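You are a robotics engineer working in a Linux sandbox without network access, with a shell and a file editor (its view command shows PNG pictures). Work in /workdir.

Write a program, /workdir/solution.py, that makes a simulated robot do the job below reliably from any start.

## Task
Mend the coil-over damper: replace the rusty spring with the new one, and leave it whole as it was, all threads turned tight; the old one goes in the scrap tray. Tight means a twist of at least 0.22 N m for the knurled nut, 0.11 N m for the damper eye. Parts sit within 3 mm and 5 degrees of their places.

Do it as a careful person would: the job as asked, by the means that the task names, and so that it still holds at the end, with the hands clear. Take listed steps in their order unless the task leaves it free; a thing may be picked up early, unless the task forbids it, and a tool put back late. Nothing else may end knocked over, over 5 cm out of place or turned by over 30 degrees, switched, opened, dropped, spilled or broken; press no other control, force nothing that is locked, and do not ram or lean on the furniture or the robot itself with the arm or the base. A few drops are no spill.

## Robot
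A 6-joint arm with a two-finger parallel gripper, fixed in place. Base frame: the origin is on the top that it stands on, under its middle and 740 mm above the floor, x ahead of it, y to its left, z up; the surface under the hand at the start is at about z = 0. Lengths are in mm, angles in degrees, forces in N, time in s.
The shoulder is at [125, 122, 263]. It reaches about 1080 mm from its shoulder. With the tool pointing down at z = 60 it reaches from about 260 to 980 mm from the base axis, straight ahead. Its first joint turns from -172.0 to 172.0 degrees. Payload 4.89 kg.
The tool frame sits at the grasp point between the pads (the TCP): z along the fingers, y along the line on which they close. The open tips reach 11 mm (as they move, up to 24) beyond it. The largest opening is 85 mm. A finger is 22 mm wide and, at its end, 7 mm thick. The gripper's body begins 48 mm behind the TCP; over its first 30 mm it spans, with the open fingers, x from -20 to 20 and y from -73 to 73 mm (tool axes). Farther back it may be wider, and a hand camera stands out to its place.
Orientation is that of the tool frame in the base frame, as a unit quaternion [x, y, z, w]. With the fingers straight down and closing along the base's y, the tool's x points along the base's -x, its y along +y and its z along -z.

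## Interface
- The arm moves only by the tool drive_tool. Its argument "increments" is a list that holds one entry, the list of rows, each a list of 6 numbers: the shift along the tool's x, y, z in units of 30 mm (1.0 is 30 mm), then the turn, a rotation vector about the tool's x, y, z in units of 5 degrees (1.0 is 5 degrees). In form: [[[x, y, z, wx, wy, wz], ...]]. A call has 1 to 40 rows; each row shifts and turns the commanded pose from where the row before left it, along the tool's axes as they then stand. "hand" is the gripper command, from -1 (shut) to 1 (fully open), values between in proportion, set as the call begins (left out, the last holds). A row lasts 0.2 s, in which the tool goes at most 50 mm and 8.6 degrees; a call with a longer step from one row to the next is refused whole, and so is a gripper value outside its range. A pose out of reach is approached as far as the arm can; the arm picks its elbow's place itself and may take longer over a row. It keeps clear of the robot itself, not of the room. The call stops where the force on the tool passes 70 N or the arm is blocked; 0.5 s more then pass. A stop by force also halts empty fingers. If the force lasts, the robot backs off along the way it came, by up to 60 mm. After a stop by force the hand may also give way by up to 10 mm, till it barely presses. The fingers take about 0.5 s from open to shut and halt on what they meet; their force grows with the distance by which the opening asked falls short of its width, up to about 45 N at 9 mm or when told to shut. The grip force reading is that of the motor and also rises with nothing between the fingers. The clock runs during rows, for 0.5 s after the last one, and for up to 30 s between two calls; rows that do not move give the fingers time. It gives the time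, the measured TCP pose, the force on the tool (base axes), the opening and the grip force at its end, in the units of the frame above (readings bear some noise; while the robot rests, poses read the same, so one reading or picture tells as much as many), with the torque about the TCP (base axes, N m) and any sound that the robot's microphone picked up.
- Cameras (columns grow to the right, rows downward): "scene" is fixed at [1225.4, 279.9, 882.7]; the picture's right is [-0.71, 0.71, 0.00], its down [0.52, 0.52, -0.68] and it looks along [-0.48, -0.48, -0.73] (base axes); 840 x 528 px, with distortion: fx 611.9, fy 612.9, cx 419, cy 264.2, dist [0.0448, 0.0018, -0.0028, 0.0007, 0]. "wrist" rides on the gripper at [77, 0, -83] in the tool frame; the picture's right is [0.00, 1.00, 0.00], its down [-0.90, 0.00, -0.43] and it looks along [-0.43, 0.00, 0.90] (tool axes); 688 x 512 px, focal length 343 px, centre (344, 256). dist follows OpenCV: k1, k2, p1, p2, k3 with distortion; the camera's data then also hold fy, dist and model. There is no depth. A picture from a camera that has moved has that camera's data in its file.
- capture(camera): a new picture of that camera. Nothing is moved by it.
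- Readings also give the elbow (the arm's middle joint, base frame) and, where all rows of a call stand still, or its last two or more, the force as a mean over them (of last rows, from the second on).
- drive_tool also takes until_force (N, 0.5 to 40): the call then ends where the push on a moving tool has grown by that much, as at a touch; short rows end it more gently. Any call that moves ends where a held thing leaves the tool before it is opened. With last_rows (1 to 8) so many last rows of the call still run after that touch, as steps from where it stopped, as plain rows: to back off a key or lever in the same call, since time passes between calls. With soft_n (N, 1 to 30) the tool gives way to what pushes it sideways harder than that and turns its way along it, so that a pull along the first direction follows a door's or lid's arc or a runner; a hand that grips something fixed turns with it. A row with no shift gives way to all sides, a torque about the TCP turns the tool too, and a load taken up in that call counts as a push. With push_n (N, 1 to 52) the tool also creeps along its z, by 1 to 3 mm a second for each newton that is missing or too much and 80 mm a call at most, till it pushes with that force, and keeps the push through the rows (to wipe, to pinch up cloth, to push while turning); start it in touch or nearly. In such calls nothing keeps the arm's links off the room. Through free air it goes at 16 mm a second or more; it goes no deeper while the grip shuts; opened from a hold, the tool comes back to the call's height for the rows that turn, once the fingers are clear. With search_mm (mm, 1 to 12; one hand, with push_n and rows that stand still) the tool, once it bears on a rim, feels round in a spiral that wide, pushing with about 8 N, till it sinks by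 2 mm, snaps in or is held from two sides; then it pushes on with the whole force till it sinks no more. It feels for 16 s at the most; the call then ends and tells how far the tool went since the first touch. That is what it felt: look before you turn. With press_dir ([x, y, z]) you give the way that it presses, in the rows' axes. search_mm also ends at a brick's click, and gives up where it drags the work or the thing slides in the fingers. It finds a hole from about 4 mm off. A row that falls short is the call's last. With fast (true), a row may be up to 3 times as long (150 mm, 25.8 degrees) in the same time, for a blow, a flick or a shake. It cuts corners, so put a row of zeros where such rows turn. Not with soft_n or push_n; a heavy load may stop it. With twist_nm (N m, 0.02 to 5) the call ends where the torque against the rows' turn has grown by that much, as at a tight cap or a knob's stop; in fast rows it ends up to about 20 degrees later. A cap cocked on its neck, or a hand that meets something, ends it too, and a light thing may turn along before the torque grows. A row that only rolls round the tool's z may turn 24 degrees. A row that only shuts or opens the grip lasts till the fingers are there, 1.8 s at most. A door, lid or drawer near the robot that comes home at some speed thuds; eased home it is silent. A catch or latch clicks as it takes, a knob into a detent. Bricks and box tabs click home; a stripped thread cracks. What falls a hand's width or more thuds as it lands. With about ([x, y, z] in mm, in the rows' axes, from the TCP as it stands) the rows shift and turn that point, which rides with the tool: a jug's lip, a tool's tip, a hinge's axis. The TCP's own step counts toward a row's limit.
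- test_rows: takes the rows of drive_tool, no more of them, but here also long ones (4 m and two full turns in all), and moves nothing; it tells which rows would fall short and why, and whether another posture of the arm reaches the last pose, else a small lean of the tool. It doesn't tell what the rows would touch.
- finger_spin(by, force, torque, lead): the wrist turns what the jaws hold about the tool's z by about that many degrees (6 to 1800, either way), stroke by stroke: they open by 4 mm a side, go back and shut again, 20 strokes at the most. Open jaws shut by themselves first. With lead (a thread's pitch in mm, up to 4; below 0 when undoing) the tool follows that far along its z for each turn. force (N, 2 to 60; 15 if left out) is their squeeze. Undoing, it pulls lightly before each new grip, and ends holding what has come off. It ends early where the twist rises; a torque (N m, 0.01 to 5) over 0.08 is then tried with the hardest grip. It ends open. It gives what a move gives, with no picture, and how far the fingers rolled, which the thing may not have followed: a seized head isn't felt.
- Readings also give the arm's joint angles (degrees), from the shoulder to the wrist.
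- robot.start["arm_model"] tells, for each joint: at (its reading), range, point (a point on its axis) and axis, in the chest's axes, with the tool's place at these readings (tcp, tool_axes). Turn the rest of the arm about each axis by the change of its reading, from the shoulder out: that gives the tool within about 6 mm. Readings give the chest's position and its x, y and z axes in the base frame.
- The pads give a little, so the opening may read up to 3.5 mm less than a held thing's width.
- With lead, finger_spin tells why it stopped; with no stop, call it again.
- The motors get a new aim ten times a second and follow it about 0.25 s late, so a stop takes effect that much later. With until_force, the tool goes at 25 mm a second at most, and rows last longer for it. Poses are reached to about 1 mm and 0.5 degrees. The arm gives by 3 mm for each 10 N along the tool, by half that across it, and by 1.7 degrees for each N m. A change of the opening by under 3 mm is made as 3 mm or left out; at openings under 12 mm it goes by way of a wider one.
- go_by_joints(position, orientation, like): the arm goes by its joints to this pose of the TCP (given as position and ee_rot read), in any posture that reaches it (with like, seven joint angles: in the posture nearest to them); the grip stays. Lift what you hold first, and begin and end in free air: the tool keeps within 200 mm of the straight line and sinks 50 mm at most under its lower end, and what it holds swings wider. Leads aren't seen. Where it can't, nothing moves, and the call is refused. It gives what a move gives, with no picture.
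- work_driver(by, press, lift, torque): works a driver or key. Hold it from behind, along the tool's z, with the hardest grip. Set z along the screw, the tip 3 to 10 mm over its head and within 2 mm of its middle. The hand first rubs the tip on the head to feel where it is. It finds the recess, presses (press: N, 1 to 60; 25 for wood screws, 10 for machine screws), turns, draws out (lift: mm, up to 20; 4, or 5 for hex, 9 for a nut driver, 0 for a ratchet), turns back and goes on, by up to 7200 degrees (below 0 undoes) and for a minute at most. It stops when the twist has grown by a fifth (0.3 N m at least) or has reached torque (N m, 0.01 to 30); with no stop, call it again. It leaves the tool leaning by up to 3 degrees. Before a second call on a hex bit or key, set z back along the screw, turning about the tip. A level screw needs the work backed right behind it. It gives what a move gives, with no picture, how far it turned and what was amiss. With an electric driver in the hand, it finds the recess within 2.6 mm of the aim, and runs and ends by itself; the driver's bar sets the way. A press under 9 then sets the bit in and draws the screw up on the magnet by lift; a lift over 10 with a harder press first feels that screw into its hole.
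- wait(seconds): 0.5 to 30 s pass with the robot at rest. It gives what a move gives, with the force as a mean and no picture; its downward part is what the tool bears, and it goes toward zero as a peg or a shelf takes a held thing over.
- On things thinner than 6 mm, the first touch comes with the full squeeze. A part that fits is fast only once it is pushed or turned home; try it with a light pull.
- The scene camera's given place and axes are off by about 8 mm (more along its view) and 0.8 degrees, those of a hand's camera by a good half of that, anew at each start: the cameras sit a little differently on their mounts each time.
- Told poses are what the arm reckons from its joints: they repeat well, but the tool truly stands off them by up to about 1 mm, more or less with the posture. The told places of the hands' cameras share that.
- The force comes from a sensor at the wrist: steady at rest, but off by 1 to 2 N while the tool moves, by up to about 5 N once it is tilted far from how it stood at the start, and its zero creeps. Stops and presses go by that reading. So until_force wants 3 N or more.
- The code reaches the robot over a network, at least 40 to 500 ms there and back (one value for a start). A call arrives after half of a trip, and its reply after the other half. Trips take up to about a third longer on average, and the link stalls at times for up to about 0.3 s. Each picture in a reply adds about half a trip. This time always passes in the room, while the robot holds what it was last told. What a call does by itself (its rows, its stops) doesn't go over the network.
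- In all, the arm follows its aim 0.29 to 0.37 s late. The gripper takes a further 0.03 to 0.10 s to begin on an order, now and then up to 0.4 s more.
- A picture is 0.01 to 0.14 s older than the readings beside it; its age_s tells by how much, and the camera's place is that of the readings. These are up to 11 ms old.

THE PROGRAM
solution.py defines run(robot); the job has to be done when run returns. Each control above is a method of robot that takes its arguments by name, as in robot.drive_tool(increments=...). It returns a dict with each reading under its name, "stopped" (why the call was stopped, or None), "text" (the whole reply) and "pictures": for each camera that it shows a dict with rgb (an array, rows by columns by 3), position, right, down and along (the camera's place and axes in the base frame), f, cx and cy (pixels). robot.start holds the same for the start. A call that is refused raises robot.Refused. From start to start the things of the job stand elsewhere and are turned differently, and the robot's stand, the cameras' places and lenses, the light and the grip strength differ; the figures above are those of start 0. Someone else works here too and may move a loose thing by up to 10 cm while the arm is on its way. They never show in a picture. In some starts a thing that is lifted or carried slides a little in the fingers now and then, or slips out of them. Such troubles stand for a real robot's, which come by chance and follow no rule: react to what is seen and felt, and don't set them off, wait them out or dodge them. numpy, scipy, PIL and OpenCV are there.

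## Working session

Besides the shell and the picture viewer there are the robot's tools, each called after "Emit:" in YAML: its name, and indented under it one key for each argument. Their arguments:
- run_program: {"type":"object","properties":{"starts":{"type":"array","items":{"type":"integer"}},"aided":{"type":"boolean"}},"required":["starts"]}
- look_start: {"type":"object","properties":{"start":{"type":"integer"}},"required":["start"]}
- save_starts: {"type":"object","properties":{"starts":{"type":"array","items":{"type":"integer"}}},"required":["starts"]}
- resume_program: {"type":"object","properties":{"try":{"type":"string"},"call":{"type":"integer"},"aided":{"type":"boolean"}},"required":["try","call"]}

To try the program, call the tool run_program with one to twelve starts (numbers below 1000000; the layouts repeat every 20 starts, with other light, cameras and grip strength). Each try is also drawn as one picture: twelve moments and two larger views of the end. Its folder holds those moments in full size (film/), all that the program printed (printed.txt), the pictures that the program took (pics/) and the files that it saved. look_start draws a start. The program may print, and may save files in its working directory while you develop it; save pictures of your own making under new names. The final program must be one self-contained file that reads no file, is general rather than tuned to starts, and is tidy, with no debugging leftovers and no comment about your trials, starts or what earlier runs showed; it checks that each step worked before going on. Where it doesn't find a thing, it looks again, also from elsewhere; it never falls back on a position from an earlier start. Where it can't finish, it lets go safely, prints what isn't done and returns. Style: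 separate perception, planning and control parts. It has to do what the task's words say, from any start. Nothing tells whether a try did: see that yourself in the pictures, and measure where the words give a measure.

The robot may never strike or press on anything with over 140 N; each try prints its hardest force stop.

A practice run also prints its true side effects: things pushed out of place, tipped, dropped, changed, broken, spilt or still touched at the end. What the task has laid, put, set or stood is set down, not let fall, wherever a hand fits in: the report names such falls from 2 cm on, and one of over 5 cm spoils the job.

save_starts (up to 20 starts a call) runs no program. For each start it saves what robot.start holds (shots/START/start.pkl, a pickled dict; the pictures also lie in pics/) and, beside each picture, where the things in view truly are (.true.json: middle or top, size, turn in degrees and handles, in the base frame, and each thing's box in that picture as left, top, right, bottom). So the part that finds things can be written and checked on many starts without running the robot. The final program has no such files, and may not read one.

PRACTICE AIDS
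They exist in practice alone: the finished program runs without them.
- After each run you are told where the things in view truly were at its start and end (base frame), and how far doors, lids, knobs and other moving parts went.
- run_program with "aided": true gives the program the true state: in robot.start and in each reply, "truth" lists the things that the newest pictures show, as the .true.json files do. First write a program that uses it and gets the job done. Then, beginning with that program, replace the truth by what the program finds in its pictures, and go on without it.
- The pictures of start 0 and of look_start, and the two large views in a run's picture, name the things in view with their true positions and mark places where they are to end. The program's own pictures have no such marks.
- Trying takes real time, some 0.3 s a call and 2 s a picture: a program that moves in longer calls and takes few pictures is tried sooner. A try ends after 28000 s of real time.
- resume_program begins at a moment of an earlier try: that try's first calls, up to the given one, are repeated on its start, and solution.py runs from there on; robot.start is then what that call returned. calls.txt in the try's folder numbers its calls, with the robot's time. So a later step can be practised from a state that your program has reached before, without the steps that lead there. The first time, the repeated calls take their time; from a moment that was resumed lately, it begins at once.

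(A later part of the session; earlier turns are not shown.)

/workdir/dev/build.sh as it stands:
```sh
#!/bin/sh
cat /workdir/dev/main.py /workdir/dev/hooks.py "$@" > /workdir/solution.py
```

Emit:
run_program:
  starts: [7,3,9,13]
  aided: true

```text
start 7: the program ran to its end; ended at 1033 s after 506 calls; force stops 0; side effects: none; picture: runs/023_start7/film.png
truly, at the start (base frame, mm): new spring middle [631.0, -202.0, 45.0], turned 86.0 degrees; spring retainer middle [760.0, -155.0, 154.0], turned 180.0 degrees; knurled nut middle [760.0, -155.0, 167.0], turned 180.0 degrees; damper eye middle [760.0, -155.0, 194.0], turned 180.0 degrees; rusty spring middle [760.0, -155.0, 107.0], turned 180.0 degrees; scrap tray top [980.0, -155.0, 4.0], turned 180.0 degrees
truly, at the end (base frame, mm): new spring middle [760.0, -155.0, 107.0], turned 83.0 degrees; spring retainer middle [760.0, -155.0, 154.0], turned -180.0 degrees; knurled nut middle [760.0, -155.0, 167.0], turned -150.0 degrees; damper eye middle [760.0, -155.0, 194.0], turned -177.0 degrees; rusty spring middle [979.0, -155.0, 49.0], turned -180.0 degrees; scrap tray top [980.0, -155.0, 4.0], turned 180.0 degrees
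Setback: the knurled nut finds no thread this way up.
The damper is mended and the rusty spring is scrapped.

start 3: the program ran to its end; ended at 1428 s after 651 calls; force stops 0; side effects: none; picture: runs/023_start3/film.png
truly, at the start (base frame, mm): new spring middle [688.0, -204.0, 45.0], turned 62.0 degrees; spring retainer middle [810.0, -205.0, 154.0], turned 180.0 degrees; knurled nut middle [810.0, -205.0, 167.0], turned -180.0 degrees; damper eye middle [810.0, -205.0, 194.0], turned 180.0 degrees; rusty spring middle [810.0, -205.0, 107.0], turned 180.0 degrees; scrap tray top [1030.0, -205.0, 4.0], turned 180.0 degrees
truly, at the end (base frame, mm): new spring middle [811.0, -206.0, 107.0], turned 63.0 degrees; spring retainer middle [810.0, -205.0, 154.0], turned 165.0 degrees; knurled nut middle [810.0, -205.0, 167.0], turned -70.0 degrees; damper eye middle [810.0, -205.0, 194.0], turned -177.0 degrees; rusty spring middle [1033.0, -204.0, 49.0], turned -134.0 degrees; scrap tray top [1030.0, -205.0, 4.0], turned -180.0 degrees
Setback: the knurled nut finds no thread this way up.
The damper is mended and the rusty spring is scrapped.

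start 9: the program ran to its end; ended at 866 s after 500 calls; force stops 0; side effects: none; picture: runs/023_start9/film.png
truly, at the start (base frame, mm): new spring middle [856.0, -249.0, 45.0], turned -123.0 degrees; spring retainer middle [810.0, -155.0, 154.0], turned 180.0 degrees; knurled nut middle [810.0, -155.0, 167.0], turned -180.0 degrees; damper eye middle [810.0, -155.0, 194.0], turned 180.0 degrees; rusty spring middle [810.0, -155.0, 107.0], turned 180.0 degrees; scrap tray top [1030.0, -155.0, 4.0], turned 180.0 degrees
truly, at the end (base frame, mm): new spring middle [811.0, -155.0, 107.0], turned -137.0 degrees; spring retainer middle [810.0, -155.0, 154.0], turned 165.0 degrees; knurled nut middle [810.0, -155.0, 167.0], turned -17.0 degrees; damper eye middle [810.0, -155.0, 194.0], turned -177.0 degrees; rusty spring middle [1007.0, -157.0, 49.0], turned 180.0 degrees; scrap tray top [1030.0, -155.0, 4.0], turned -180.0 degrees
Setback: the knurled nut finds no thread this way up.
The damper is mended and the rusty spring is scrapped.

start 13: the program ran to its end; ended at 919 s after 501 calls; force stops 0; side effects: none; picture: runs/023_start13/film.png
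truly, at the start (base frame, mm): new spring middle [660.0, -103.0, 45.0], turned -126.0 degrees; spring retainer middle [810.0, -155.0, 154.0], turned 180.0 degrees; knurled nut middle [810.0, -155.0, 167.0], turned 180.0 degrees; damper eye middle [810.0, -155.0, 194.0], turned 180.0 degrees; rusty spring middle [810.0, -155.0, 107.0], turned 180.0 degrees; scrap tray top [1030.0, -155.0, 4.0], turned 180.0 degrees
truly, at the end (base frame, mm): new spring middle [811.0, -155.0, 107.0], turned -139.0 degrees; spring retainer middle [810.0, -155.0, 154.0], turned 164.0 degrees; knurled nut middle [810.0, -155.0, 167.0], turned -116.0 degrees; damper eye middle [810.0, -155.0, 194.0], turned 179.0 degrees; rusty spring middle [1008.0, -156.0, 49.0], turned -179.0 degrees
Setback: the knurled nut finds no thread this way up.
The damper is mended and the rusty spring is scrapped.
```

```bash
cd /workdir && sh dev/build.sh && tail -5 solution.py && cat dev/tq.py && du -sh runs && df -h /workdir | tail -1
```

```text
Mechanic.__init__ = _init2
_run = run
def run(robot):
    try: _run(_Proxy(robot))
    except Exception: _log(_tb.format_exc()); print(_tb.format_exc()[-900:])
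import sys,re
for r in sys.argv[1:]:
    L=open(f'runs/{r}/log.txt').read().split('\n')
    for i,l in enumerate(L):
        if 'screw_home(' in l:
            j=i-1
            while 'hand' not in L[j]: j-=1
            z=re.search(r' Z=(\S+)',L[j]); z=float(z[1]) if z else 0
            seq=[(float(re.search(r'yaw=(\S+)',x)[1]),float(re.search(r' T=(\S+)',x)[1])-z) for x in L[j:i] if ' T=' in x]
            print(r,l.split('[')[0].strip(),f'z={z:.2f}',' '.join(f'{y:.0f}:{t:.2f}' for y,t in seq))
14G	runs
/dev/vda        252G   16G   66G  20% /
```

Emit:
run_program:
  starts: [67,68,69,70,71,72,73,74,75,76,77,78]
  aided: false

```text
start 67: the program ran to its end; ended at 704 s after 406 calls; force stops 0; side effects: none; picture: runs/024_start67/film.png
truly, at the start (base frame, mm): new spring middle [631.0, -202.0, 45.0], turned 86.0 degrees; spring retainer middle [760.0, -155.0, 154.0], turned 180.0 degrees; knurled nut middle [760.0, -155.0, 167.0], turned -180.0 degrees; damper eye middle [760.0, -155.0, 194.0], turned 180.0 degrees; rusty spring middle [760.0, -155.0, 107.0], turned 180.0 degrees; scrap tray top [980.0, -155.0, 4.0], turned 180.0 degrees
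truly, at the end (base frame, mm): new spring middle [761.0, -154.0, 107.0], turned 83.0 degrees; spring retainer middle [760.0, -155.0, 154.0], turned 164.0 degrees; knurled nut middle [760.0, -155.0, 167.0], turned -78.0 degrees; damper eye middle [760.0, -155.0, 194.0], turned 179.0 degrees; rusty spring middle [981.0, -157.0, 49.0], turned -179.0 degrees; scrap tray top [980.0, -155.0, 4.0], turned -180.0 degrees
The damper is mended and the rusty spring is scrapped.

start 68: the program ran to its end; ended at 722 s after 405 calls; force stops 0; side effects: none; picture: runs/024_start68/film.png
truly, at the start (base frame, mm): new spring middle [265.0, -485.0, 45.0], turned -49.0 degrees; spring retainer middle [463.0, -682.0, 154.0], turned 135.0 degrees; knurled nut middle [463.0, -682.0, 167.0], turned 135.0 degrees; damper eye middle [463.0, -682.0, 194.0], turned 135.0 degrees; rusty spring middle [463.0, -682.0, 107.0], turned 135.0 degrees; scrap tray top [619.0, -838.0, 4.0], turned 135.0 degrees
truly, at the end (base frame, mm): new spring middle [463.0, -682.0, 107.0], turned -60.0 degrees; spring retainer middle [463.0, -682.0, 154.0], turned 135.0 degrees; knurled nut middle [463.0, -682.0, 167.0], turned -152.0 degrees; damper eye middle [463.0, -682.0, 194.0], turned 135.0 degrees; rusty spring middle [619.0, -839.0, 49.0], turned 165.0 degrees
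The damper is mended and the rusty spring is scrapped.

start 69: the program ran to its end; ended at 719 s after 389 calls; force stops 0; side effects: none; picture: runs/024_start69/film.png
truly, at the start (base frame, mm): new spring middle [856.0, -249.0, 45.0], turned -123.0 degrees; spring retainer middle [810.0, -155.0, 154.0], turned 180.0 degrees; knurled nut middle [810.0, -155.0, 167.0], turned -180.0 degrees; damper eye middle [810.0, -155.0, 194.0], turned 180.0 degrees; rusty spring middle [810.0, -155.0, 107.0], turned 180.0 degrees; scrap tray top [1030.0, -155.0, 4.0], turned 180.0 degrees
truly, at the end (base frame, mm): new spring middle [810.0, -156.0, 107.0], turned -140.0 degrees; spring retainer middle [810.0, -155.0, 154.0], turned -172.0 degrees; knurled nut middle [810.0, -155.0, 167.0], turned 60.0 degrees; damper eye middle [810.0, -155.0, 194.0], turned -179.0 degrees; rusty spring middle [1008.0, -156.0, 49.0], turned -180.0 degrees
Setback: the part slipped out of the fingers.
The damper is mended and the rusty spring is scrapped.

start 70: the program ran to its end; ended at 859 s after 397 calls; force stops 0; side effects: none; picture: runs/024_start70/film.png
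truly, at the start (base frame, mm): new spring middle [602.0, -58.0, 45.0], turned 106.0 degrees; spring retainer middle [810.0, -155.0, 154.0], turned 180.0 degrees; knurled nut middle [810.0, -155.0, 167.0], turned 180.0 degrees; damper eye middle [810.0, -155.0, 194.0], turned 180.0 degrees; rusty spring middle [810.0, -155.0, 107.0], turned 180.0 degrees; scrap tray top [1030.0, -155.0, 4.0], turned 180.0 degrees
truly, at the end (base frame, mm): new spring middle [811.0, -155.0, 107.0], turned 88.0 degrees; spring retainer middle [810.0, -155.0, 154.0], turned 165.0 degrees; knurled nut middle [810.0, -155.0, 167.0], turned -78.0 degrees; damper eye middle [810.0, -155.0, 194.0], turned 178.0 degrees; rusty spring middle [1007.0, -159.0, 49.0], turned 180.0 degrees; scrap tray top [1030.0, -155.0, 4.0], turned -180.0 degrees
The damper is mended and the rusty spring is scrapped.

start 71: the program ran to its end; ended at 679 s after 392 calls; force stops 0; side effects: none; picture: runs/024_start71/film.png
truly, at the start (base frame, mm): new spring middle [747.0, -263.0, 45.0], turned 128.0 degrees; spring retainer middle [810.0, -155.0, 154.0], turned 180.0 degrees; knurled nut middle [810.0, -155.0, 167.0], turned -180.0 degrees; damper eye middle [810.0, -155.0, 194.0], turned 180.0 degrees; rusty spring middle [810.0, -155.0, 107.0], turned 180.0 degrees; scrap tray top [1030.0, -155.0, 4.0], turned 180.0 degrees
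truly, at the end (base frame, mm): new spring middle [811.0, -155.0, 107.0], turned 129.0 degrees; spring retainer middle [810.0, -155.0, 154.0], turned 165.0 degrees; knurled nut middle [810.0, -155.0, 167.0], turned -56.0 degrees; damper eye middle [810.0, -155.0, 194.0], turned -180.0 degrees; rusty spring middle [1008.0, -154.0, 49.0], turned 180.0 degrees
The damper is mended and the rusty spring is scrapped.

start 72: the program ran to its end; ended at 829 s after 406 calls; force stops 0; side effects: none; picture: runs/024_start72/film.png
truly, at the start (base frame, mm): new spring middle [790.0, -37.0, 45.0], turned 141.0 degrees; spring retainer middle [760.0, -155.0, 154.0], turned 180.0 degrees; knurled nut middle [760.0, -155.0, 167.0], turned -180.0 degrees; damper eye middle [760.0, -155.0, 194.0], turned 180.0 degrees; rusty spring middle [760.0, -155.0, 107.0], turned 180.0 degrees; scrap tray top [980.0, -155.0, 4.0], turned 180.0 degrees
truly, at the end (base frame, mm): new spring middle [761.0, -155.0, 107.0], turned 127.0 degrees; spring retainer middle [760.0, -155.0, 154.0], turned 165.0 degrees; knurled nut middle [760.0, -155.0, 167.0], turned -77.0 degrees; damper eye middle [760.0, -155.0, 194.0], turned -179.0 degrees; rusty spring middle [983.0, -154.0, 49.0], turned -180.0 degrees; leaflet middle [638.0, -373.0, 133.0], turned 171.0 degrees
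The damper is mended and the rusty spring is scrapped.

start 73: the program ran to its end; ended at 707 s after 394 calls; force stops 0; side effects: none; picture: runs/024_start73/film.png
truly, at the start (base frame, mm): new spring middle [660.0, -103.0, 45.0], turned -126.0 degrees; spring retainer middle [810.0, -155.0, 154.0], turned 180.0 degrees; knurled nut middle [810.0, -155.0, 167.0], turned -180.0 degrees; damper eye middle [810.0, -155.0, 194.0], turned 180.0 degrees; rusty spring middle [810.0, -155.0, 107.0], turned 180.0 degrees; scrap tray top [1030.0, -155.0, 4.0], turned 180.0 degrees
truly, at the end (base frame, mm): new spring middle [809.0, -155.0, 107.0], turned -142.0 degrees; spring retainer middle [810.0, -155.0, 154.0], turned 164.0 degrees; knurled nut middle [810.0, -155.0, 167.0], turned -83.0 degrees; damper eye middle [810.0, -155.0, 194.0], turned -179.0 degrees; rusty spring middle [1007.0, -156.0, 49.0], turned 180.0 degrees
The damper is mended and the rusty spring is scrapped.

start 74: the program ran to its end; ended at 757 s after 405 calls; force stops 0; side effects: none; picture: runs/024_start74/film.png
truly, at the start (base frame, mm): new spring middle [667.0, -92.0, 45.0], turned 84.0 degrees; spring retainer middle [760.0, -155.0, 154.0], turned 180.0 degrees; knurled nut middle [760.0, -155.0, 167.0], turned -180.0 degrees; damper eye middle [760.0, -155.0, 194.0], turned 180.0 degrees; rusty spring middle [760.0, -155.0, 107.0], turned 180.0 degrees; scrap tray top [980.0, -155.0, 4.0], turned 180.0 degrees
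truly, at the end (base frame, mm): new spring middle [761.0, -155.0, 107.0], turned 73.0 degrees; spring retainer middle [760.0, -155.0, 154.0], turned 165.0 degrees; knurled nut middle [760.0, -155.0, 167.0], turned -80.0 degrees; damper eye middle [760.0, -155.0, 194.0], turned -180.0 degrees; rusty spring middle [982.0, -157.0, 49.0], turned -180.0 degrees
The damper is mended and the rusty spring is scrapped.

start 75: the program ran to its end; ended at 1150 s after 585 calls; force stops 0; side effects: none; picture: runs/024_start75/film.png
truly, at the start (base frame, mm): new spring middle [890.0, -174.0, 45.0], turned 108.0 degrees; spring retainer middle [810.0, -155.0, 154.0], turned 180.0 degrees; knurled nut middle [810.0, -155.0, 167.0], turned 180.0 degrees; damper eye middle [810.0, -155.0, 194.0], turned 180.0 degrees; rusty spring middle [810.0, -155.0, 107.0], turned 180.0 degrees; scrap tray top [1030.0, -155.0, 4.0], turned 180.0 degrees
truly, at the end (base frame, mm): new spring middle [810.0, -156.0, 107.0], turned 90.0 degrees; spring retainer middle [810.0, -155.0, 154.0], turned 23.0 degrees; knurled nut middle [810.0, -155.0, 167.0], turned -78.0 degrees; damper eye middle [810.0, -155.0, 194.0], turned -178.0 degrees; rusty spring middle [1043.0, -141.0, 49.0], turned 162.0 degrees; scrap tray top [1093.0, -137.0, 4.0], turned 176.0 degrees; leaflet middle [734.0, -411.0, 133.0], turned -163.0 degrees
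Setback: the part slipped out of the fingers.
Setback: the new spring cannot be gripped as it has to be.
Setback: the part slipped out of the fingers.
Setback: the part slipped out of the fingers.
Setback: the spring retainer is not where it was.
The damper is mended and the rusty spring is scrapped.

start 76: the program ran to its end; ended at 806 s after 390 calls; force stops 0; side effects: none; picture: runs/024_start76/film.png
truly, at the start (base frame, mm): new spring middle [722.0, -128.0, 45.0], turned -168.0 degrees; spring retainer middle [810.0, -155.0, 154.0], turned 180.0 degrees; knurled nut middle [810.0, -155.0, 167.0], turned -180.0 degrees; damper eye middle [810.0, -155.0, 194.0], turned 180.0 degrees; rusty spring middle [810.0, -155.0, 107.0], turned 180.0 degrees; scrap tray top [1030.0, -155.0, 4.0], turned 180.0 degrees
truly, at the end (base frame, mm): new spring middle [809.0, -154.0, 107.0], turned 173.0 degrees; spring retainer middle [810.0, -155.0, 154.0], turned 165.0 degrees; knurled nut middle [810.0, -155.0, 167.0], turned -57.0 degrees; damper eye middle [810.0, -155.0, 194.0], turned -177.0 degrees; rusty spring middle [1007.0, -160.0, 49.0], turned 179.0 degrees; scrap tray top [1030.0, -155.0, 4.0], turned -180.0 degrees; leaflet middle [720.0, -403.0, 133.0], turned -179.0 degrees
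The damper is mended and the rusty spring is scrapped.

start 77: the program ran to its end; ended at 830 s after 480 calls; force stops 0; side effects: none; picture: runs/024_start77/film.png
truly, at the start (base frame, mm): new spring middle [317.0, -496.0, 45.0], turned -144.0 degrees; spring retainer middle [463.0, -682.0, 154.0], turned 135.0 degrees; knurled nut middle [463.0, -682.0, 167.0], turned 135.0 degrees; damper eye middle [463.0, -682.0, 194.0], turned 135.0 degrees; rusty spring middle [463.0, -682.0, 107.0], turned 135.0 degrees; scrap tray top [619.0, -838.0, 4.0], turned 135.0 degrees
truly, at the end (base frame, mm): new spring middle [463.0, -681.0, 107.0], turned -149.0 degrees; spring retainer middle [463.0, -682.0, 154.0], turned 149.0 degrees; knurled nut middle [463.0, -682.0, 167.0], turned 45.0 degrees; damper eye middle [463.0, -682.0, 194.0], turned 139.0 degrees; rusty spring middle [619.0, -838.0, 49.0], turned 165.0 degrees; scrap tray top [619.0, -838.0, 4.0], turned 135.0 degrees
Setback: the part slipped out of the fingers.
Setback: the knurled nut finds no thread this way up.
The damper is mended and the rusty spring is scrapped.

start 78: the program ran to its end; ended at 695 s after 392 calls; force stops 0; side effects: none; picture: runs/024_start78/film.png
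truly, at the start (base frame, mm): new spring middle [760.0, -32.0, 45.0], turned -16.0 degrees; spring retainer middle [810.0, -205.0, 154.0], turned 180.0 degrees; knurled nut middle [810.0, -205.0, 167.0], turned -180.0 degrees; damper eye middle [810.0, -205.0, 194.0], turned 180.0 degrees; rusty spring middle [810.0, -205.0, 107.0], turned 180.0 degrees; scrap tray top [1030.0, -205.0, 4.0], turned 180.0 degrees
truly, at the end (base frame, mm): new spring middle [811.0, -206.0, 107.0], turned -29.0 degrees; spring retainer middle [810.0, -205.0, 154.0], turned 165.0 degrees; knurled nut middle [810.0, -205.0, 167.0], turned -59.0 degrees; damper eye middle [810.0, -205.0, 194.0], turned -178.0 degrees; rusty spring middle [1005.0, -206.0, 49.0], turned -165.0 degrees; scrap tray top [1030.0, -205.0, 4.0], turned -180.0 degrees
The damper is mended and the rusty spring is scrapped.
```

```bash
cd /workdir && python3 dev/tq.py $(cd runs; ls -d 024_*) | awk '{printf "%s %s %s %s %s %s ... ", $1,$2,$3,$4,$5,$6; for(i=NF-4;i<=NF;i++) printf "%s ", $i; print ""}'; grep -n "^==\|!!" runs/024_start75/log.txt
```

```text
024_start67 screw_home(knurled nut) -> -20.58 z=0.01 ... -90:0.21 -92:0.29 -93:0.27 -94:0.34 -95:0.40 
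024_start67 screw_home(damper eye) -> 3.06 z=0.00 ... -177:0.18 -178:0.17 -180:0.18 -181:0.18 -182:0.20 
024_start68 screw_home(knurled nut) -> -16.83 z=0.00 ... -134:0.26 -135:0.26 -136:0.34 -138:0.38 -139:0.42 
024_start68 screw_home(damper eye) -> 3.86 z=0.00 ... -221:0.13 -222:0.15 -223:0.15 -224:0.17 -225:0.19 
024_start69 screw_home(knurled nut) -> -1.93 z=-0.00 ... 140:0.04 -20:0.05 -75:-0.30 -75:0.24 -76:0.39 
024_start69 screw_home(damper eye) -> 4.48 z=-0.00 ... -175:0.14 -176:0.16 -178:0.17 -179:0.17 -180:0.18 
024_start70 screw_home(knurled nut) -> 5.40 z=0.03 ... 140:-0.01 140:-0.02 -21:0.05 -69:-0.12 -69:0.45 
024_start70 screw_home(damper eye) -> 1.99 z=0.02 ... 1.99 z=0.02 -2:0.03 -2:0.03 -3:0.19 
024_start71 screw_home(knurled nut) -> 1.97 z=-0.02 ... 140:0.04 -21:0.03 -72:-0.34 -71:0.27 -72:0.41 
024_start71 screw_home(damper eye) -> 3.06 z=-0.03 ... -176:0.15 -177:0.16 -178:0.18 -179:0.18 -180:0.19 
024_start72 screw_home(knurled nut) -> -16.42 z=-0.00 ... -88:0.21 -89:0.17 -90:0.24 -92:0.24 -93:0.38 
024_start72 screw_home(damper eye) -> 4.93 z=-0.01 ... -175:0.11 -176:0.01 -177:0.16 -178:0.15 -180:0.18 
024_start73 screw_home(knurled nut) -> -0.49 z=0.01 ... 141:-0.01 141:-0.01 -21:0.01 -75:-0.17 -75:0.41 
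024_start73 screw_home(damper eye) -> 5.79 z=0.00 ... -175:0.15 -176:0.15 -177:0.16 -178:0.17 -180:0.20 
024_start74 screw_home(knurled nut) -> -20.92 z=-0.02 ... -92:0.09 -94:0.21 -94:0.30 -95:0.35 -97:0.41 
024_start74 screw_home(damper eye) -> 4.21 z=-0.02 ... -175:0.16 -177:0.13 -178:0.18 -179:0.18 -180:0.19 
024_start75 screw_home(knurled nut) -> -21.16 z=-0.00 ... -91:0.13 -92:0.21 -93:0.33 -94:0.29 -95:0.41 
024_start75 screw_home(damper eye) -> 5.92 z=-0.00 ... -174:0.12 -176:0.15 -177:0.05 -178:0.17 -179:0.18 
024_start76 screw_home(knurled nut) -> 0.77 z=0.01 ... 141:-0.01 -20:0.03 -72:-0.36 -72:0.24 -73:0.39 
024_start76 screw_home(damper eye) -> 7.07 z=0.02 ... -173:0.13 -174:0.14 -176:0.14 -177:0.15 -178:0.18 
024_start77 screw_home(knurled nut) -> -0.24 z=-0.01 ... 93:0.00 -68:0.03 -121:-0.31 -121:0.22 -122:0.53 
024_start77 screw_home(damper eye) -> 7.70 z=-0.04 ... -217:0.12 -219:0.14 -220:0.15 -221:0.16 -222:0.19 
024_start78 screw_home(knurled nut) -> 1.55 z=-0.02 ... 137:-0.00 137:-0.00 -24:0.02 -76:-0.18 -76:0.44 
024_start78 screw_home(damper eye) -> 5.66 z=-0.02 ... -174:0.14 -175:0.14 -177:0.15 -178:0.17 -179:0.18 
1:== survey () at call 0
34:== remove (damper eye) at call 17
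42:== unscrew (damper eye) at call 21
124:== remove (knurled nut) at call 88
132:== unscrew (knurled nut) at call 92
207:== remove (spring retainer) at call 152
247:== scrap (rusty spring) at call 171
297:== fit (new spring) at call 192
319:  !! carry: the part slipped out of the fingers
320:  !! fit: the part slipped out of the fingers
321:== recover () at call 202
326:== fit (new spring) at call 206
334:== inspect (new spring, [972.6, -200.2, 24.8]) at call 208
345:== rearrange (new spring) at call 212
348:== draw_out (new spring) at call 212
364:== inspect (new spring, [972.7, -196.5, 24.8]) at call 221
375:== rearrange (new spring) at call 225
378:== draw_out (new spring) at call 225
394:== inspect (new spring, [972.3, -196.9, 24.8]) at call 234
405:== rearrange (new spring) at call 238
408:== draw_out (new spring) at call 238
424:== inspect (new spring, [961.7, -197.7, 24.8]) at call 247
435:== rearrange (new spring) at call 251
438:== draw_out (new spring) at call 251
454:== inspect (new spring, [961.0, -197.3, 24.8]) at call 260
466:== rearrange (new spring) at call 265
469:== draw_out (new spring) at call 265
480:  !! fit: the new spring cannot be gripped as it has to be
481:== recover () at call 272
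486:== fit (new spring) at call 275
492:== inspect (new spring, [950.7, -189.0, 24.8]) at call 277
503:== rearrange (new spring) at call 281
583:== fit (spring retainer) at call 320
605:  !! carry: the part slipped out of the fingers
606:  !! fit: the part slipped out of the fingers
607:== recover () at call 330
612:== fit (spring retainer) at call 334
618:== inspect (spring retainer, [875.5, 25.6, 8.0]) at call 336
650:  !! carry: the part slipped out of the fingers
651:  !! fit: the part slipped out of the fingers
652:== recover () at call 350
657:== fit (spring retainer) at call 354
663:== inspect (spring retainer, [916.5, -67.8, 8.0]) at call 356
675:== rearrange (spring retainer) at call 360
717:  !! recheck: the spring retainer is not where it was
718:  !! rearrange: the spring retainer is not where it was
719:  !! fit: the spring retainer is not where it was
720:== recover () at call 379
725:== fit (spring retainer) at call 382
733:== inspect (spring retainer, [582.9, 112.4, 8.0]) at call 384
782:== fit (knurled nut) at call 407
895:== fit (damper eye) at call 498
```

View /workdir/runs/024_start75/film.png

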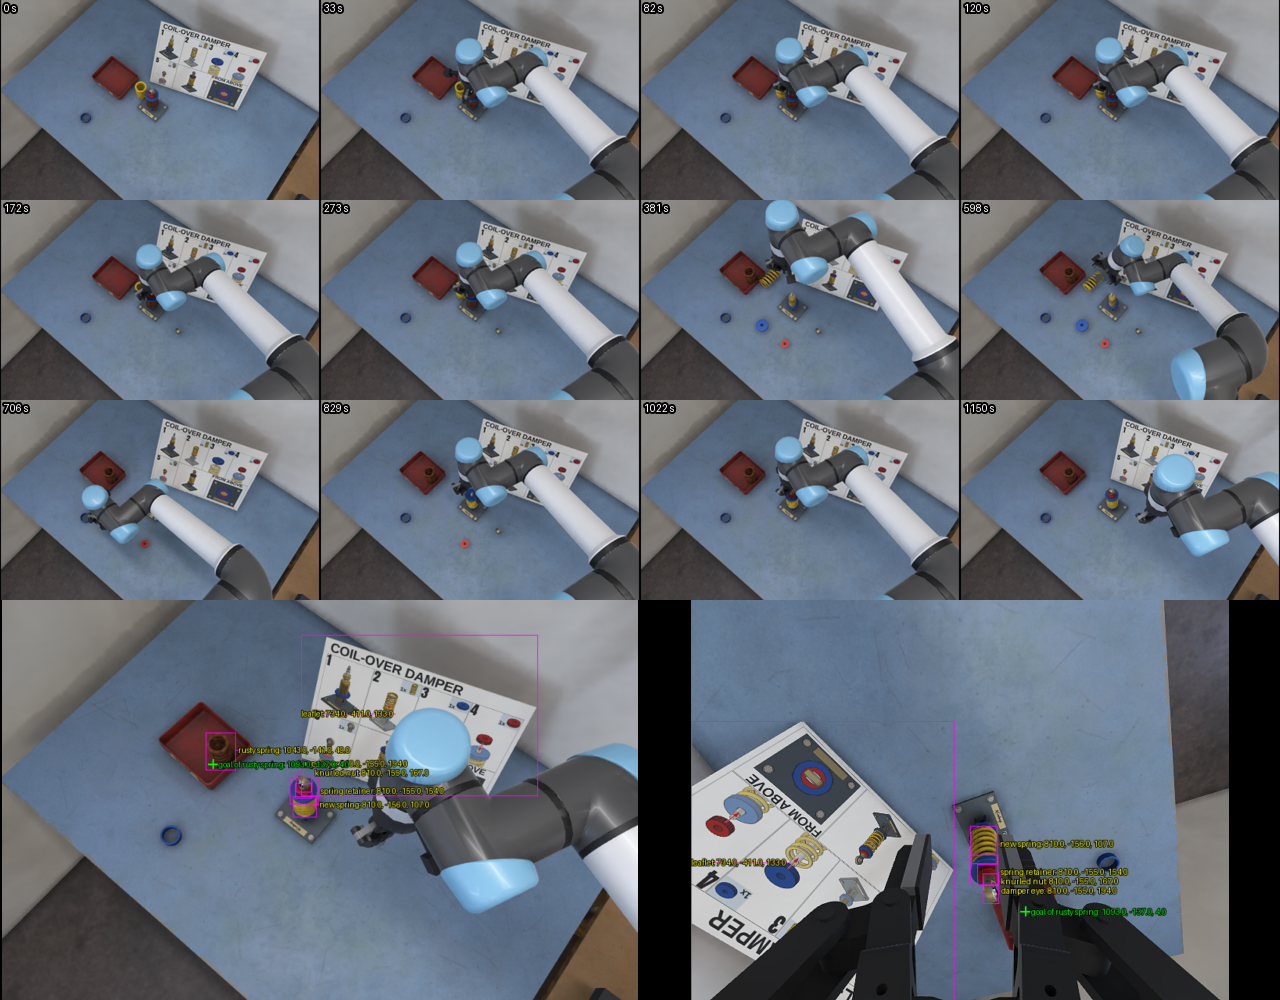

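```bash
cd /workdir && sed -n 247,296p runs/024_start75/log.txt | cut -c1-220; echo ......; sed -n 345,363p runs/024_start75/log.txt | cut -c1-260;  sed -n 375,393p runs/024_start75/log.txt | cut -c1-260; sed -n 405,423p runs/024_start75/log.txt | cut -c1-260; sed -n 435,453p runs/024_start75/log.txt | cut -c1-260; sed -n 466,480p runs/024_start75/log.txt | cut -c1-260
```

```text
== scrap (rusty spring) at call 171
  transfer(rusty spring) -> Plan(tool=<[807.2, -154.1, 146.6] yaw -15 lean [14.0, -4.0]> gap=76) [0.3s]
  transfer(rusty spring) -> Plan(tool=<[807.2, -154.1, 146.6] yaw -15 lean [14.0, -4.0]> gap=76) [0.2s]
      #172 t=324.9 rows=3 {'hand': 0.7882352941176471} p=[859.3, -4.8, 49.9] yaw=-14.8 lean=[-0.4, 0.2] F=[0.2, 0.53, 0.52] T=-0.02 Z=-0.006 gap=77.0 
      #173 t=329.6 rows=19 {} p=[805.0, -155.1, 185.0] yaw=-15.5 lean=[14.7, -3.9] F=[-0.2, 0.5, 1.6] T=0.02 Z=-0.006 gap=77.0 
      #174 picture v024
  settle() -> (<[809.5, -154.7, 62.0] head 177.7 tilt 0.0>, 0.96) [0.0s]
  recheck(rusty spring) -> 0.19 [0.0s]
  transfer(rusty spring) -> Plan(tool=<[807.1, -154.0, 146.6] yaw -15 lean [14.0, -4.0]> gap=76) [0.2s]
      #175 t=331.3 rows=2 {} p=[806.4, -154.2, 185.1] yaw=-15.5 lean=[14.6, -3.8] F=[0.1, 0.5, 0.8] T=0.0 Z=-0.006 gap=77.0 
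      #176 t=334.9 rows=14 {'until_force': 4} p=[806.6, -154.0, 145.9] yaw=-15.5 lean=[14.7, -3.9] F=[0.2, -0.2, 1.1] T=0.01 Z=-0.006 gap=77.0 
      #177 picture v025
  settle() -> (<[810.6, -154.9, 62.0] head -178.3 tilt 0.0>, 0.76) [0.0s]
  recheck(rusty spring) -> 1.07 [0.0s]
      #178 t=337.0 rows=4 {'hand': -1.0} p=[805.7, -154.4, 146.3] yaw=-15.5 lean=[14.4, -4.1] F=[0.04, 0.13, 1.2] T=-0.01 Z=-0.006 gap=48.8 
      #179 t=341.2 rows=17 {} p=[806.1, -153.6, 281.5] yaw=-15.4 lean=[14.4, -4.0] F=[0.5, 0.2, -1.5] T=-0.03 Z=-0.006 gap=48.8 
      #180 picture v026
  measure_hold(rusty spring) -> <[19.0, -0.1, 81.7] yaw 90 lean [-16.0, 0.0]> [0.0s]
  check_hold(rusty spring) -> None [0.0s]
  take(rusty spring) -> None [0.7s]
  choose(rusty spring) -> <[1004.2, -155.0, 4.0] head -105.2 tilt 0.0> [0.0s]
      #181 t=345.1 rows=14 {} p=[999.1, -153.8, 164.0] yaw=-15.6 lean=[15.6, -4.5] F=[-0.5, -0.2, -1.1] T=0.02 Z=-0.006 gap=48.8 
      #182 picture v027
  measure_hold(rusty spring) -> <[19.4, -0.2, 81.8] yaw 90 lean [-17.0, 0.0]> [0.0s]
  check_hold(rusty spring) -> None [0.0s]
      #183 t=347.2 rows=5 {} p=[999.3, -154.1, 139.5] yaw=-15.0 lean=[16.5, -4.4] F=[-0.8, 0.4, -1.1] T=0.01 Z=-0.006 gap=48.8 
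      #184 picture v028
  measure_hold(rusty spring) -> <[19.5, -0.1, 81.7] yaw 90 lean [-17.0, 0.0]> [0.0s]
  check_hold(rusty spring) -> None [0.0s]
      #185 t=348.6 rows=2 {} p=[999.3, -154.2, 139.6] yaw=-15.0 lean=[16.5, -4.4] F=[-0.7, 0.3, -1.5] T=0.01 Z=-0.006 gap=48.8 
  carry(rusty spring) -> None [0.1s]
      #186 picture v029
  settle(rusty spring) -> (<[1032.6, -154.6, -0.0] head 0.0 tilt 0.0>, 0.78) [0.0s]
  settle(rusty spring) -> (<[1032.6, -154.6, 0.0] head 0.0 tilt 0.0>, 0.78) [0.0s]
  find_tray(rusty spring) -> None [0.0s]
  track_tray(rusty spring) -> False [0.1s]
      #187 t=353.1 rows=17 {'until_force': 4} p=[999.1, -154.2, 94.2] yaw=-15.0 lean=[16.5, -4.4] F=[0.2, -0.7, -1.5] T=0.04 Z=-0.006 gap=48.8 
      #188 t=355.4 rows=16 {'until_force': 3} p=[999.2, -153.9, 88.7] yaw=-15.0 lean=[16.5, -4.4] F=[-0.1, 0.0, 0.2] T=0.01 Z=-0.006 gap=48.8 ["stopped in row 8: the force on the tool changed by as much as was asked; the
  lower(rusty spring) -> True [0.0s] foot 4.8
      #189 t=357.0 rows=3 {'hand': 0.5247058823529411} p=[999.2, -153.9, 88.6] yaw=-15.0 lean=[16.4, -4.4] F=[0.13, -0.33, 1.98] T=0.02 Z=-0.006 gap=65.1 
      #190 t=358.8 rows=5 {} p=[999.3, -153.7, 131.3] yaw=-15.0 lean=[16.5, -4.4] F=[0.3, 0.2, 0.9] T=-0.01 Z=-0.006 gap=65.1 
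      #191 picture v030
  settle() -> (<[1006.9, -155.5, 4.0] head -104.1 tilt 0.0>, 0.96) [0.0s]
  recheck(rusty spring) -> 2.55 [0.0s]
      #192 picture v031
  settle() -> (<[1032.2, -154.5, -0.0] head -0.1 tilt 0.0>, 0.61) [0.0s]
  settle() -> (<[1032.3, -154.5, 0.0] head -0.1 tilt 0.0>, 0.64) [0.0s]
  find_tray() -> None [0.0s]
  track_tray() -> False [0.1s]
  scrap(rusty spring) -> None [1.3s]
......
== rearrange (new spring) at call 212
  transfer(new spring) -> None [0.1s]
  transfer(new spring) -> None [0.1s]
== draw_out (new spring) at call 212
  drag(new spring) -> (<[973.7, -200.0, 72.4] yaw -0 lean [11.0, 11.0]>, [-50.0, 0.0, 0.0]) [0.7s]
      #213 t=404.4 rows=3 {'hand': -0.9294117647058824} p=[926.6, -191.2, 124.9] yaw=117.4 lean=[24.6, -5.2] F=[0.33, 0.43, 1.26] T=0.01 Z=-0.006 gap=3.0 
      #214 t=409.2 rows=19 {} p=[973.5, -200.0, 97.6] yaw=-0.1 lean=[10.8, 10.6] F=[0.5, 0.5, 1.0] T=0.02 Z=-0.006 gap=2.2 
      #215 t=413.8 rows=21 {'until_force': 4} p=[972.8, -200.9, 72.7] yaw=-0.1 lean=[10.8, 10.6] F=[1.0, 0.6, 3.0] T=0.02 Z=-0.006 gap=2.2 ["stopped in row 20: the force on the tool changed by as much as was asked; the commanded pose now lies on the row's line
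      #216 t=414.8 rows=1 {} p=[972.8, -200.9, 72.7] yaw=0.0 lean=[10.8, 10.6] F=[1.0, 0.5, 4.8] T=0.03 Z=-0.006 gap=2.2 
      #217 t=419.3 rows=18 {'until_force': 12} p=[923.4, -201.7, 71.1] yaw=-0.1 lean=[10.8, 10.6] F=[1.1, 1.2, 1.1] T=0.01 Z=-0.006 gap=2.2 
      #218 t=420.5 rows=2 {} p=[923.1, -201.7, 121.1] yaw=-0.1 lean=[10.8, 10.6] F=[0.7, 0.6, -0.4] T=-0.01 Z=-0.006 gap=2.2 
      #219 t=422.4 rows=3 {'hand': 1.0} p=[923.2, -201.8, 121.2] yaw=0.0 lean=[10.8, 10.6] F=[0.66, 0.53, -0.26] T=0.01 Z=-0.006 gap=85.1 
  draw_out(new spring) -> None [0.8s]
  rearrange(new spring) -> None [1.9s]
      #220 t=425.4 rows=11 {} p=[804.6, -165.5, 329.7] yaw=-22.4 lean=[-0.1, 0.0] F=[0.1, 0.0, 0.5] T=-0.01 Z=-0.006 gap=85.1 
      #221 picture v038
  settle() -> (<[1092.7, -136.5, -0.0] head -3.4 tilt 0.0>, 0.92) [0.0s]
  track_tray() -> False [0.0s]
  settle() -> (<[704.4, -320.7, 0.0] head 16.8 tilt 0.0>, 1.00) [0.0s]
== rearrange (new spring) at call 225
  transfer(new spring) -> None [0.1s]
  transfer(new spring) -> None [0.1s]
== draw_out (new spring) at call 225
  drag(new spring) -> (<[973.4, -200.4, 72.4] yaw 0 lean [11.0, 11.0]>, [-50.0, 0.0, 0.0]) [0.7s]
      #226 t=441.8 rows=3 {'hand': -0.9294117647058824} p=[927.1, -187.4, 124.5] yaw=117.3 lean=[24.2, -5.1] F=[0.16, 0.5, 0.8] T=-0.01 Z=-0.006 gap=3.0 
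      #227 t=446.5 rows=19 {} p=[972.7, -200.5, 96.9] yaw=-0.1 lean=[10.5, 10.8] F=[0.3, 0.0, 1.3] T=0.02 Z=-0.006 gap=3.0 
      #228 t=451.2 rows=21 {'until_force': 4} p=[972.7, -200.9, 72.6] yaw=0.0 lean=[10.5, 10.8] F=[1.5, 0.9, 2.0] T=0.03 Z=-0.006 gap=2.2 ["stopped in row 20: the force on the tool changed by as much as was asked; the commanded pose now lies on the row's line,
      #229 t=452.2 rows=1 {} p=[972.6, -201.0, 72.6] yaw=0.0 lean=[10.6, 10.8] F=[0.6, 1.1, 3.7] T=0.01 Z=-0.006 gap=2.2 
      #230 t=456.6 rows=18 {'until_force': 12} p=[922.6, -200.4, 71.3] yaw=0.0 lean=[10.6, 10.7] F=[1.5, 0.5, 0.6] T=0.04 Z=-0.006 gap=3.0 
      #231 t=457.9 rows=2 {} p=[922.3, -200.0, 121.0] yaw=0.0 lean=[10.5, 10.7] F=[0.5, 1.0, 0.0] T=0.01 Z=-0.006 gap=3.0 
      #232 t=459.7 rows=3 {'hand': 1.0} p=[922.3, -200.2, 121.0] yaw=0.0 lean=[10.5, 10.8] F=[0.59, 0.76, 0.01] T=0.01 Z=-0.006 gap=85.1 
  draw_out(new spring) -> None [0.8s]
  rearrange(new spring) -> None [1.9s]
      #233 t=462.9 rows=11 {} p=[802.5, -163.3, 329.2] yaw=-22.5 lean=[0.1, -0.1] F=[0.6, -0.4, 0.7] T=0.0 Z=-0.006 gap=85.1 
      #234 picture v041
  settle() -> (<[1093.5, -136.6, -0.0] head -3.4 tilt 0.0>, 0.91) [0.0s]
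  track_tray() -> False [0.0s]
  settle() -> (<[704.6, -320.9, 0.0] head 16.8 tilt 0.0>, 1.00) [0.0s]
== rearrange (new spring) at call 238
  transfer(new spring) -> None [0.1s]
  transfer(new spring) -> None [0.1s]
== draw_out (new spring) at call 238
  drag(new spring) -> (<[972.9, -201.2, 72.4] yaw 0 lean [11.0, 11.0]>, [-50.0, 0.0, 0.0]) [0.8s]
      #239 t=479.1 rows=3 {'hand': -0.9294117647058824} p=[926.8, -188.0, 124.1] yaw=117.6 lean=[24.4, -4.9] F=[0.09, 0.58, 1.8] T=0.01 Z=-0.006 gap=3.7 
      #240 t=483.8 rows=19 {} p=[972.5, -201.8, 97.2] yaw=-0.3 lean=[10.5, 10.8] F=[0.2, 0.2, 1.3] T=0.03 Z=-0.006 gap=3.7 
      #241 t=488.5 rows=21 {'until_force': 4} p=[972.3, -202.1, 73.1] yaw=-0.2 lean=[10.5, 10.7] F=[1.0, 1.4, 1.7] T=0.02 Z=-0.006 gap=3.3 ["stopped in row 20: the force on the tool changed by as much as was asked; the commanded pose now lies on the row's line
      #242 t=489.5 rows=1 {} p=[972.3, -202.1, 73.1] yaw=-0.2 lean=[10.5, 10.7] F=[0.6, 1.4, 3.6] T=0.0 Z=-0.006 gap=3.3 
      #243 t=493.9 rows=18 {'until_force': 12} p=[922.3, -202.6, 70.9] yaw=-0.2 lean=[10.5, 10.7] F=[1.0, 1.0, 1.5] T=0.0 Z=-0.006 gap=3.7 
      #244 t=495.1 rows=2 {} p=[921.7, -201.7, 120.9] yaw=-0.2 lean=[10.5, 10.7] F=[0.5, 1.0, 0.5] T=-0.01 Z=-0.006 gap=3.7 
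      #245 t=497.1 rows=3 {'hand': 1.0} p=[921.9, -202.1, 121.0] yaw=-0.2 lean=[10.5, 10.7] F=[0.38, 0.63, 0.34] T=0.0 Z=-0.006 gap=84.7 
  draw_out(new spring) -> None [0.9s]
  rearrange(new spring) -> None [2.0s]
      #246 t=500.2 rows=11 {} p=[802.0, -166.4, 328.4] yaw=-22.5 lean=[0.0, -0.4] F=[-0.2, 0.0, 0.6] T=0.02 Z=-0.006 gap=84.7 
      #247 picture v044
  settle() -> (<[1093.7, -136.2, -0.0] head -3.4 tilt 0.0>, 0.95) [0.0s]
  track_tray() -> False [0.0s]
  settle() -> (<[704.4, -320.4, 0.0] head 16.8 tilt 0.0>, 1.00) [0.0s]
== rearrange (new spring) at call 251
  transfer(new spring) -> None [0.1s]
  transfer(new spring) -> None [0.2s]
== draw_out (new spring) at call 251
  drag(new spring) -> (<[958.3, -197.2, 72.4] yaw 0 lean [15.0, 0.0]>, [-46.2, -19.1, 0.0]) [0.9s]
      #252 t=517.4 rows=3 {'hand': -0.9294117647058824} p=[916.4, -188.0, 124.0] yaw=117.3 lean=[24.5, -4.9] F=[0.26, 0.5, 1.79] T=0.0 Z=-0.006 gap=3.3 
      #253 t=521.9 rows=18 {} p=[959.0, -197.2, 97.3] yaw=-0.0 lean=[15.1, 0.1] F=[-0.4, 0.3, 1.1] T=-0.02 Z=-0.006 gap=3.3 
      #254 t=526.6 rows=21 {'until_force': 4} p=[958.3, -197.2, 73.2] yaw=0.1 lean=[15.1, 0.1] F=[-0.4, -0.6, 1.8] T=0.06 Z=-0.006 gap=3.3 ["stopped in row 20: the force on the tool changed by as much as was asked; the commanded pose now lies on the row's line
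      #255 t=527.6 rows=1 {} p=[958.3, -197.2, 73.2] yaw=0.1 lean=[15.1, 0.1] F=[-0.5, -0.3, 3.1] T=0.05 Z=-0.006 gap=3.3 
      #256 t=532.0 rows=18 {'until_force': 12} p=[912.3, -216.0, 71.8] yaw=0.1 lean=[15.1, 0.0] F=[0.6, 0.6, 1.7] T=0.0 Z=-0.006 gap=3.3 
      #257 t=533.3 rows=2 {} p=[912.3, -216.0, 122.0] yaw=0.1 lean=[15.2, 0.0] F=[0.2, 0.2, 1.0] T=-0.02 Z=-0.006 gap=3.3 
      #258 t=535.3 rows=3 {'hand': 1.0} p=[912.3, -216.0, 121.9] yaw=0.1 lean=[15.1, 0.0] F=[0.54, 0.35, 1.09] T=-0.02 Z=-0.006 gap=85.1 
  draw_out(new spring) -> None [1.0s]
  rearrange(new spring) -> None [2.2s]
      #259 t=538.3 rows=11 {} p=[801.4, -175.1, 330.2] yaw=-23.3 lean=[-0.0, -0.2] F=[0.7, 0.1, 1.0] T=-0.01 Z=-0.006 gap=85.1 
      #260 picture v047
  settle() -> (<[1093.7, -136.7, -0.0] head -3.3 tilt 0.0>, 0.94) [0.0s]
  track_tray() -> False [0.0s]
  settle() -> (<[704.2, -320.8, 0.0] head 16.8 tilt 0.0>, 0.97) [0.0s]
== rearrange (new spring) at call 265
  transfer(new spring) -> None [0.1s]
  transfer(new spring) -> None [0.1s]
== draw_out (new spring) at call 265
  drag(new spring) -> (<[960.1, -202.1, 72.4] yaw -60 lean [11.0, 11.0]>, [-46.2, 19.1, 0.0]) [0.9s]
      #266 t=559.3 rows=3 {'hand': -0.9294117647058824} p=[915.8, -187.6, 124.2] yaw=117.5 lean=[24.3, -5.2] F=[0.51, 0.01, 1.7] T=0.02 Z=-0.006 gap=2.2 
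      #267 t=565.4 rows=26 {} p=[960.3, -200.9, 97.5] yaw=-60.0 lean=[10.7, 10.5] F=[0.0, 0.5, 1.6] T=-0.01 Z=-0.006 gap=1.9 
      #268 t=570.1 rows=21 {'until_force': 4} p=[960.4, -202.1, 73.3] yaw=-60.0 lean=[10.7, 10.5] F=[-0.3, 0.6, 1.9] T=0.0 Z=-0.006 gap=1.9 ["stopped in row 20: the force on the tool changed by as much as was asked; the commanded pose now lies on the row's lin
      #269 t=571.1 rows=1 {} p=[960.5, -202.3, 73.2] yaw=-60.0 lean=[10.7, 10.5] F=[0.1, 0.4, 3.3] T=-0.01 Z=-0.006 gap=1.9 
      #270 t=575.5 rows=18 {'until_force': 12} p=[913.6, -183.7, 72.1] yaw=-60.1 lean=[10.5, 10.8] F=[0.6, 0.6, 2.2] T=0.0 Z=-0.006 gap=1.9 
      #271 t=576.7 rows=2 {} p=[913.4, -183.8, 122.3] yaw=-60.1 lean=[10.5, 10.8] F=[0.2, 0.3, 0.7] T=0.0 Z=-0.006 gap=1.9 
      #272 t=578.6 rows=3 {'hand': 1.0} p=[913.5, -183.8, 122.1] yaw=-60.1 lean=[10.5, 10.8] F=[-0.07, 0.21, 0.6] T=-0.01 Z=-0.006 gap=85.1 
  draw_out(new spring) -> None [0.9s]
  rearrange(new spring) -> None [2.0s]
  !! fit: the new spring cannot be gripped as it has to be
```

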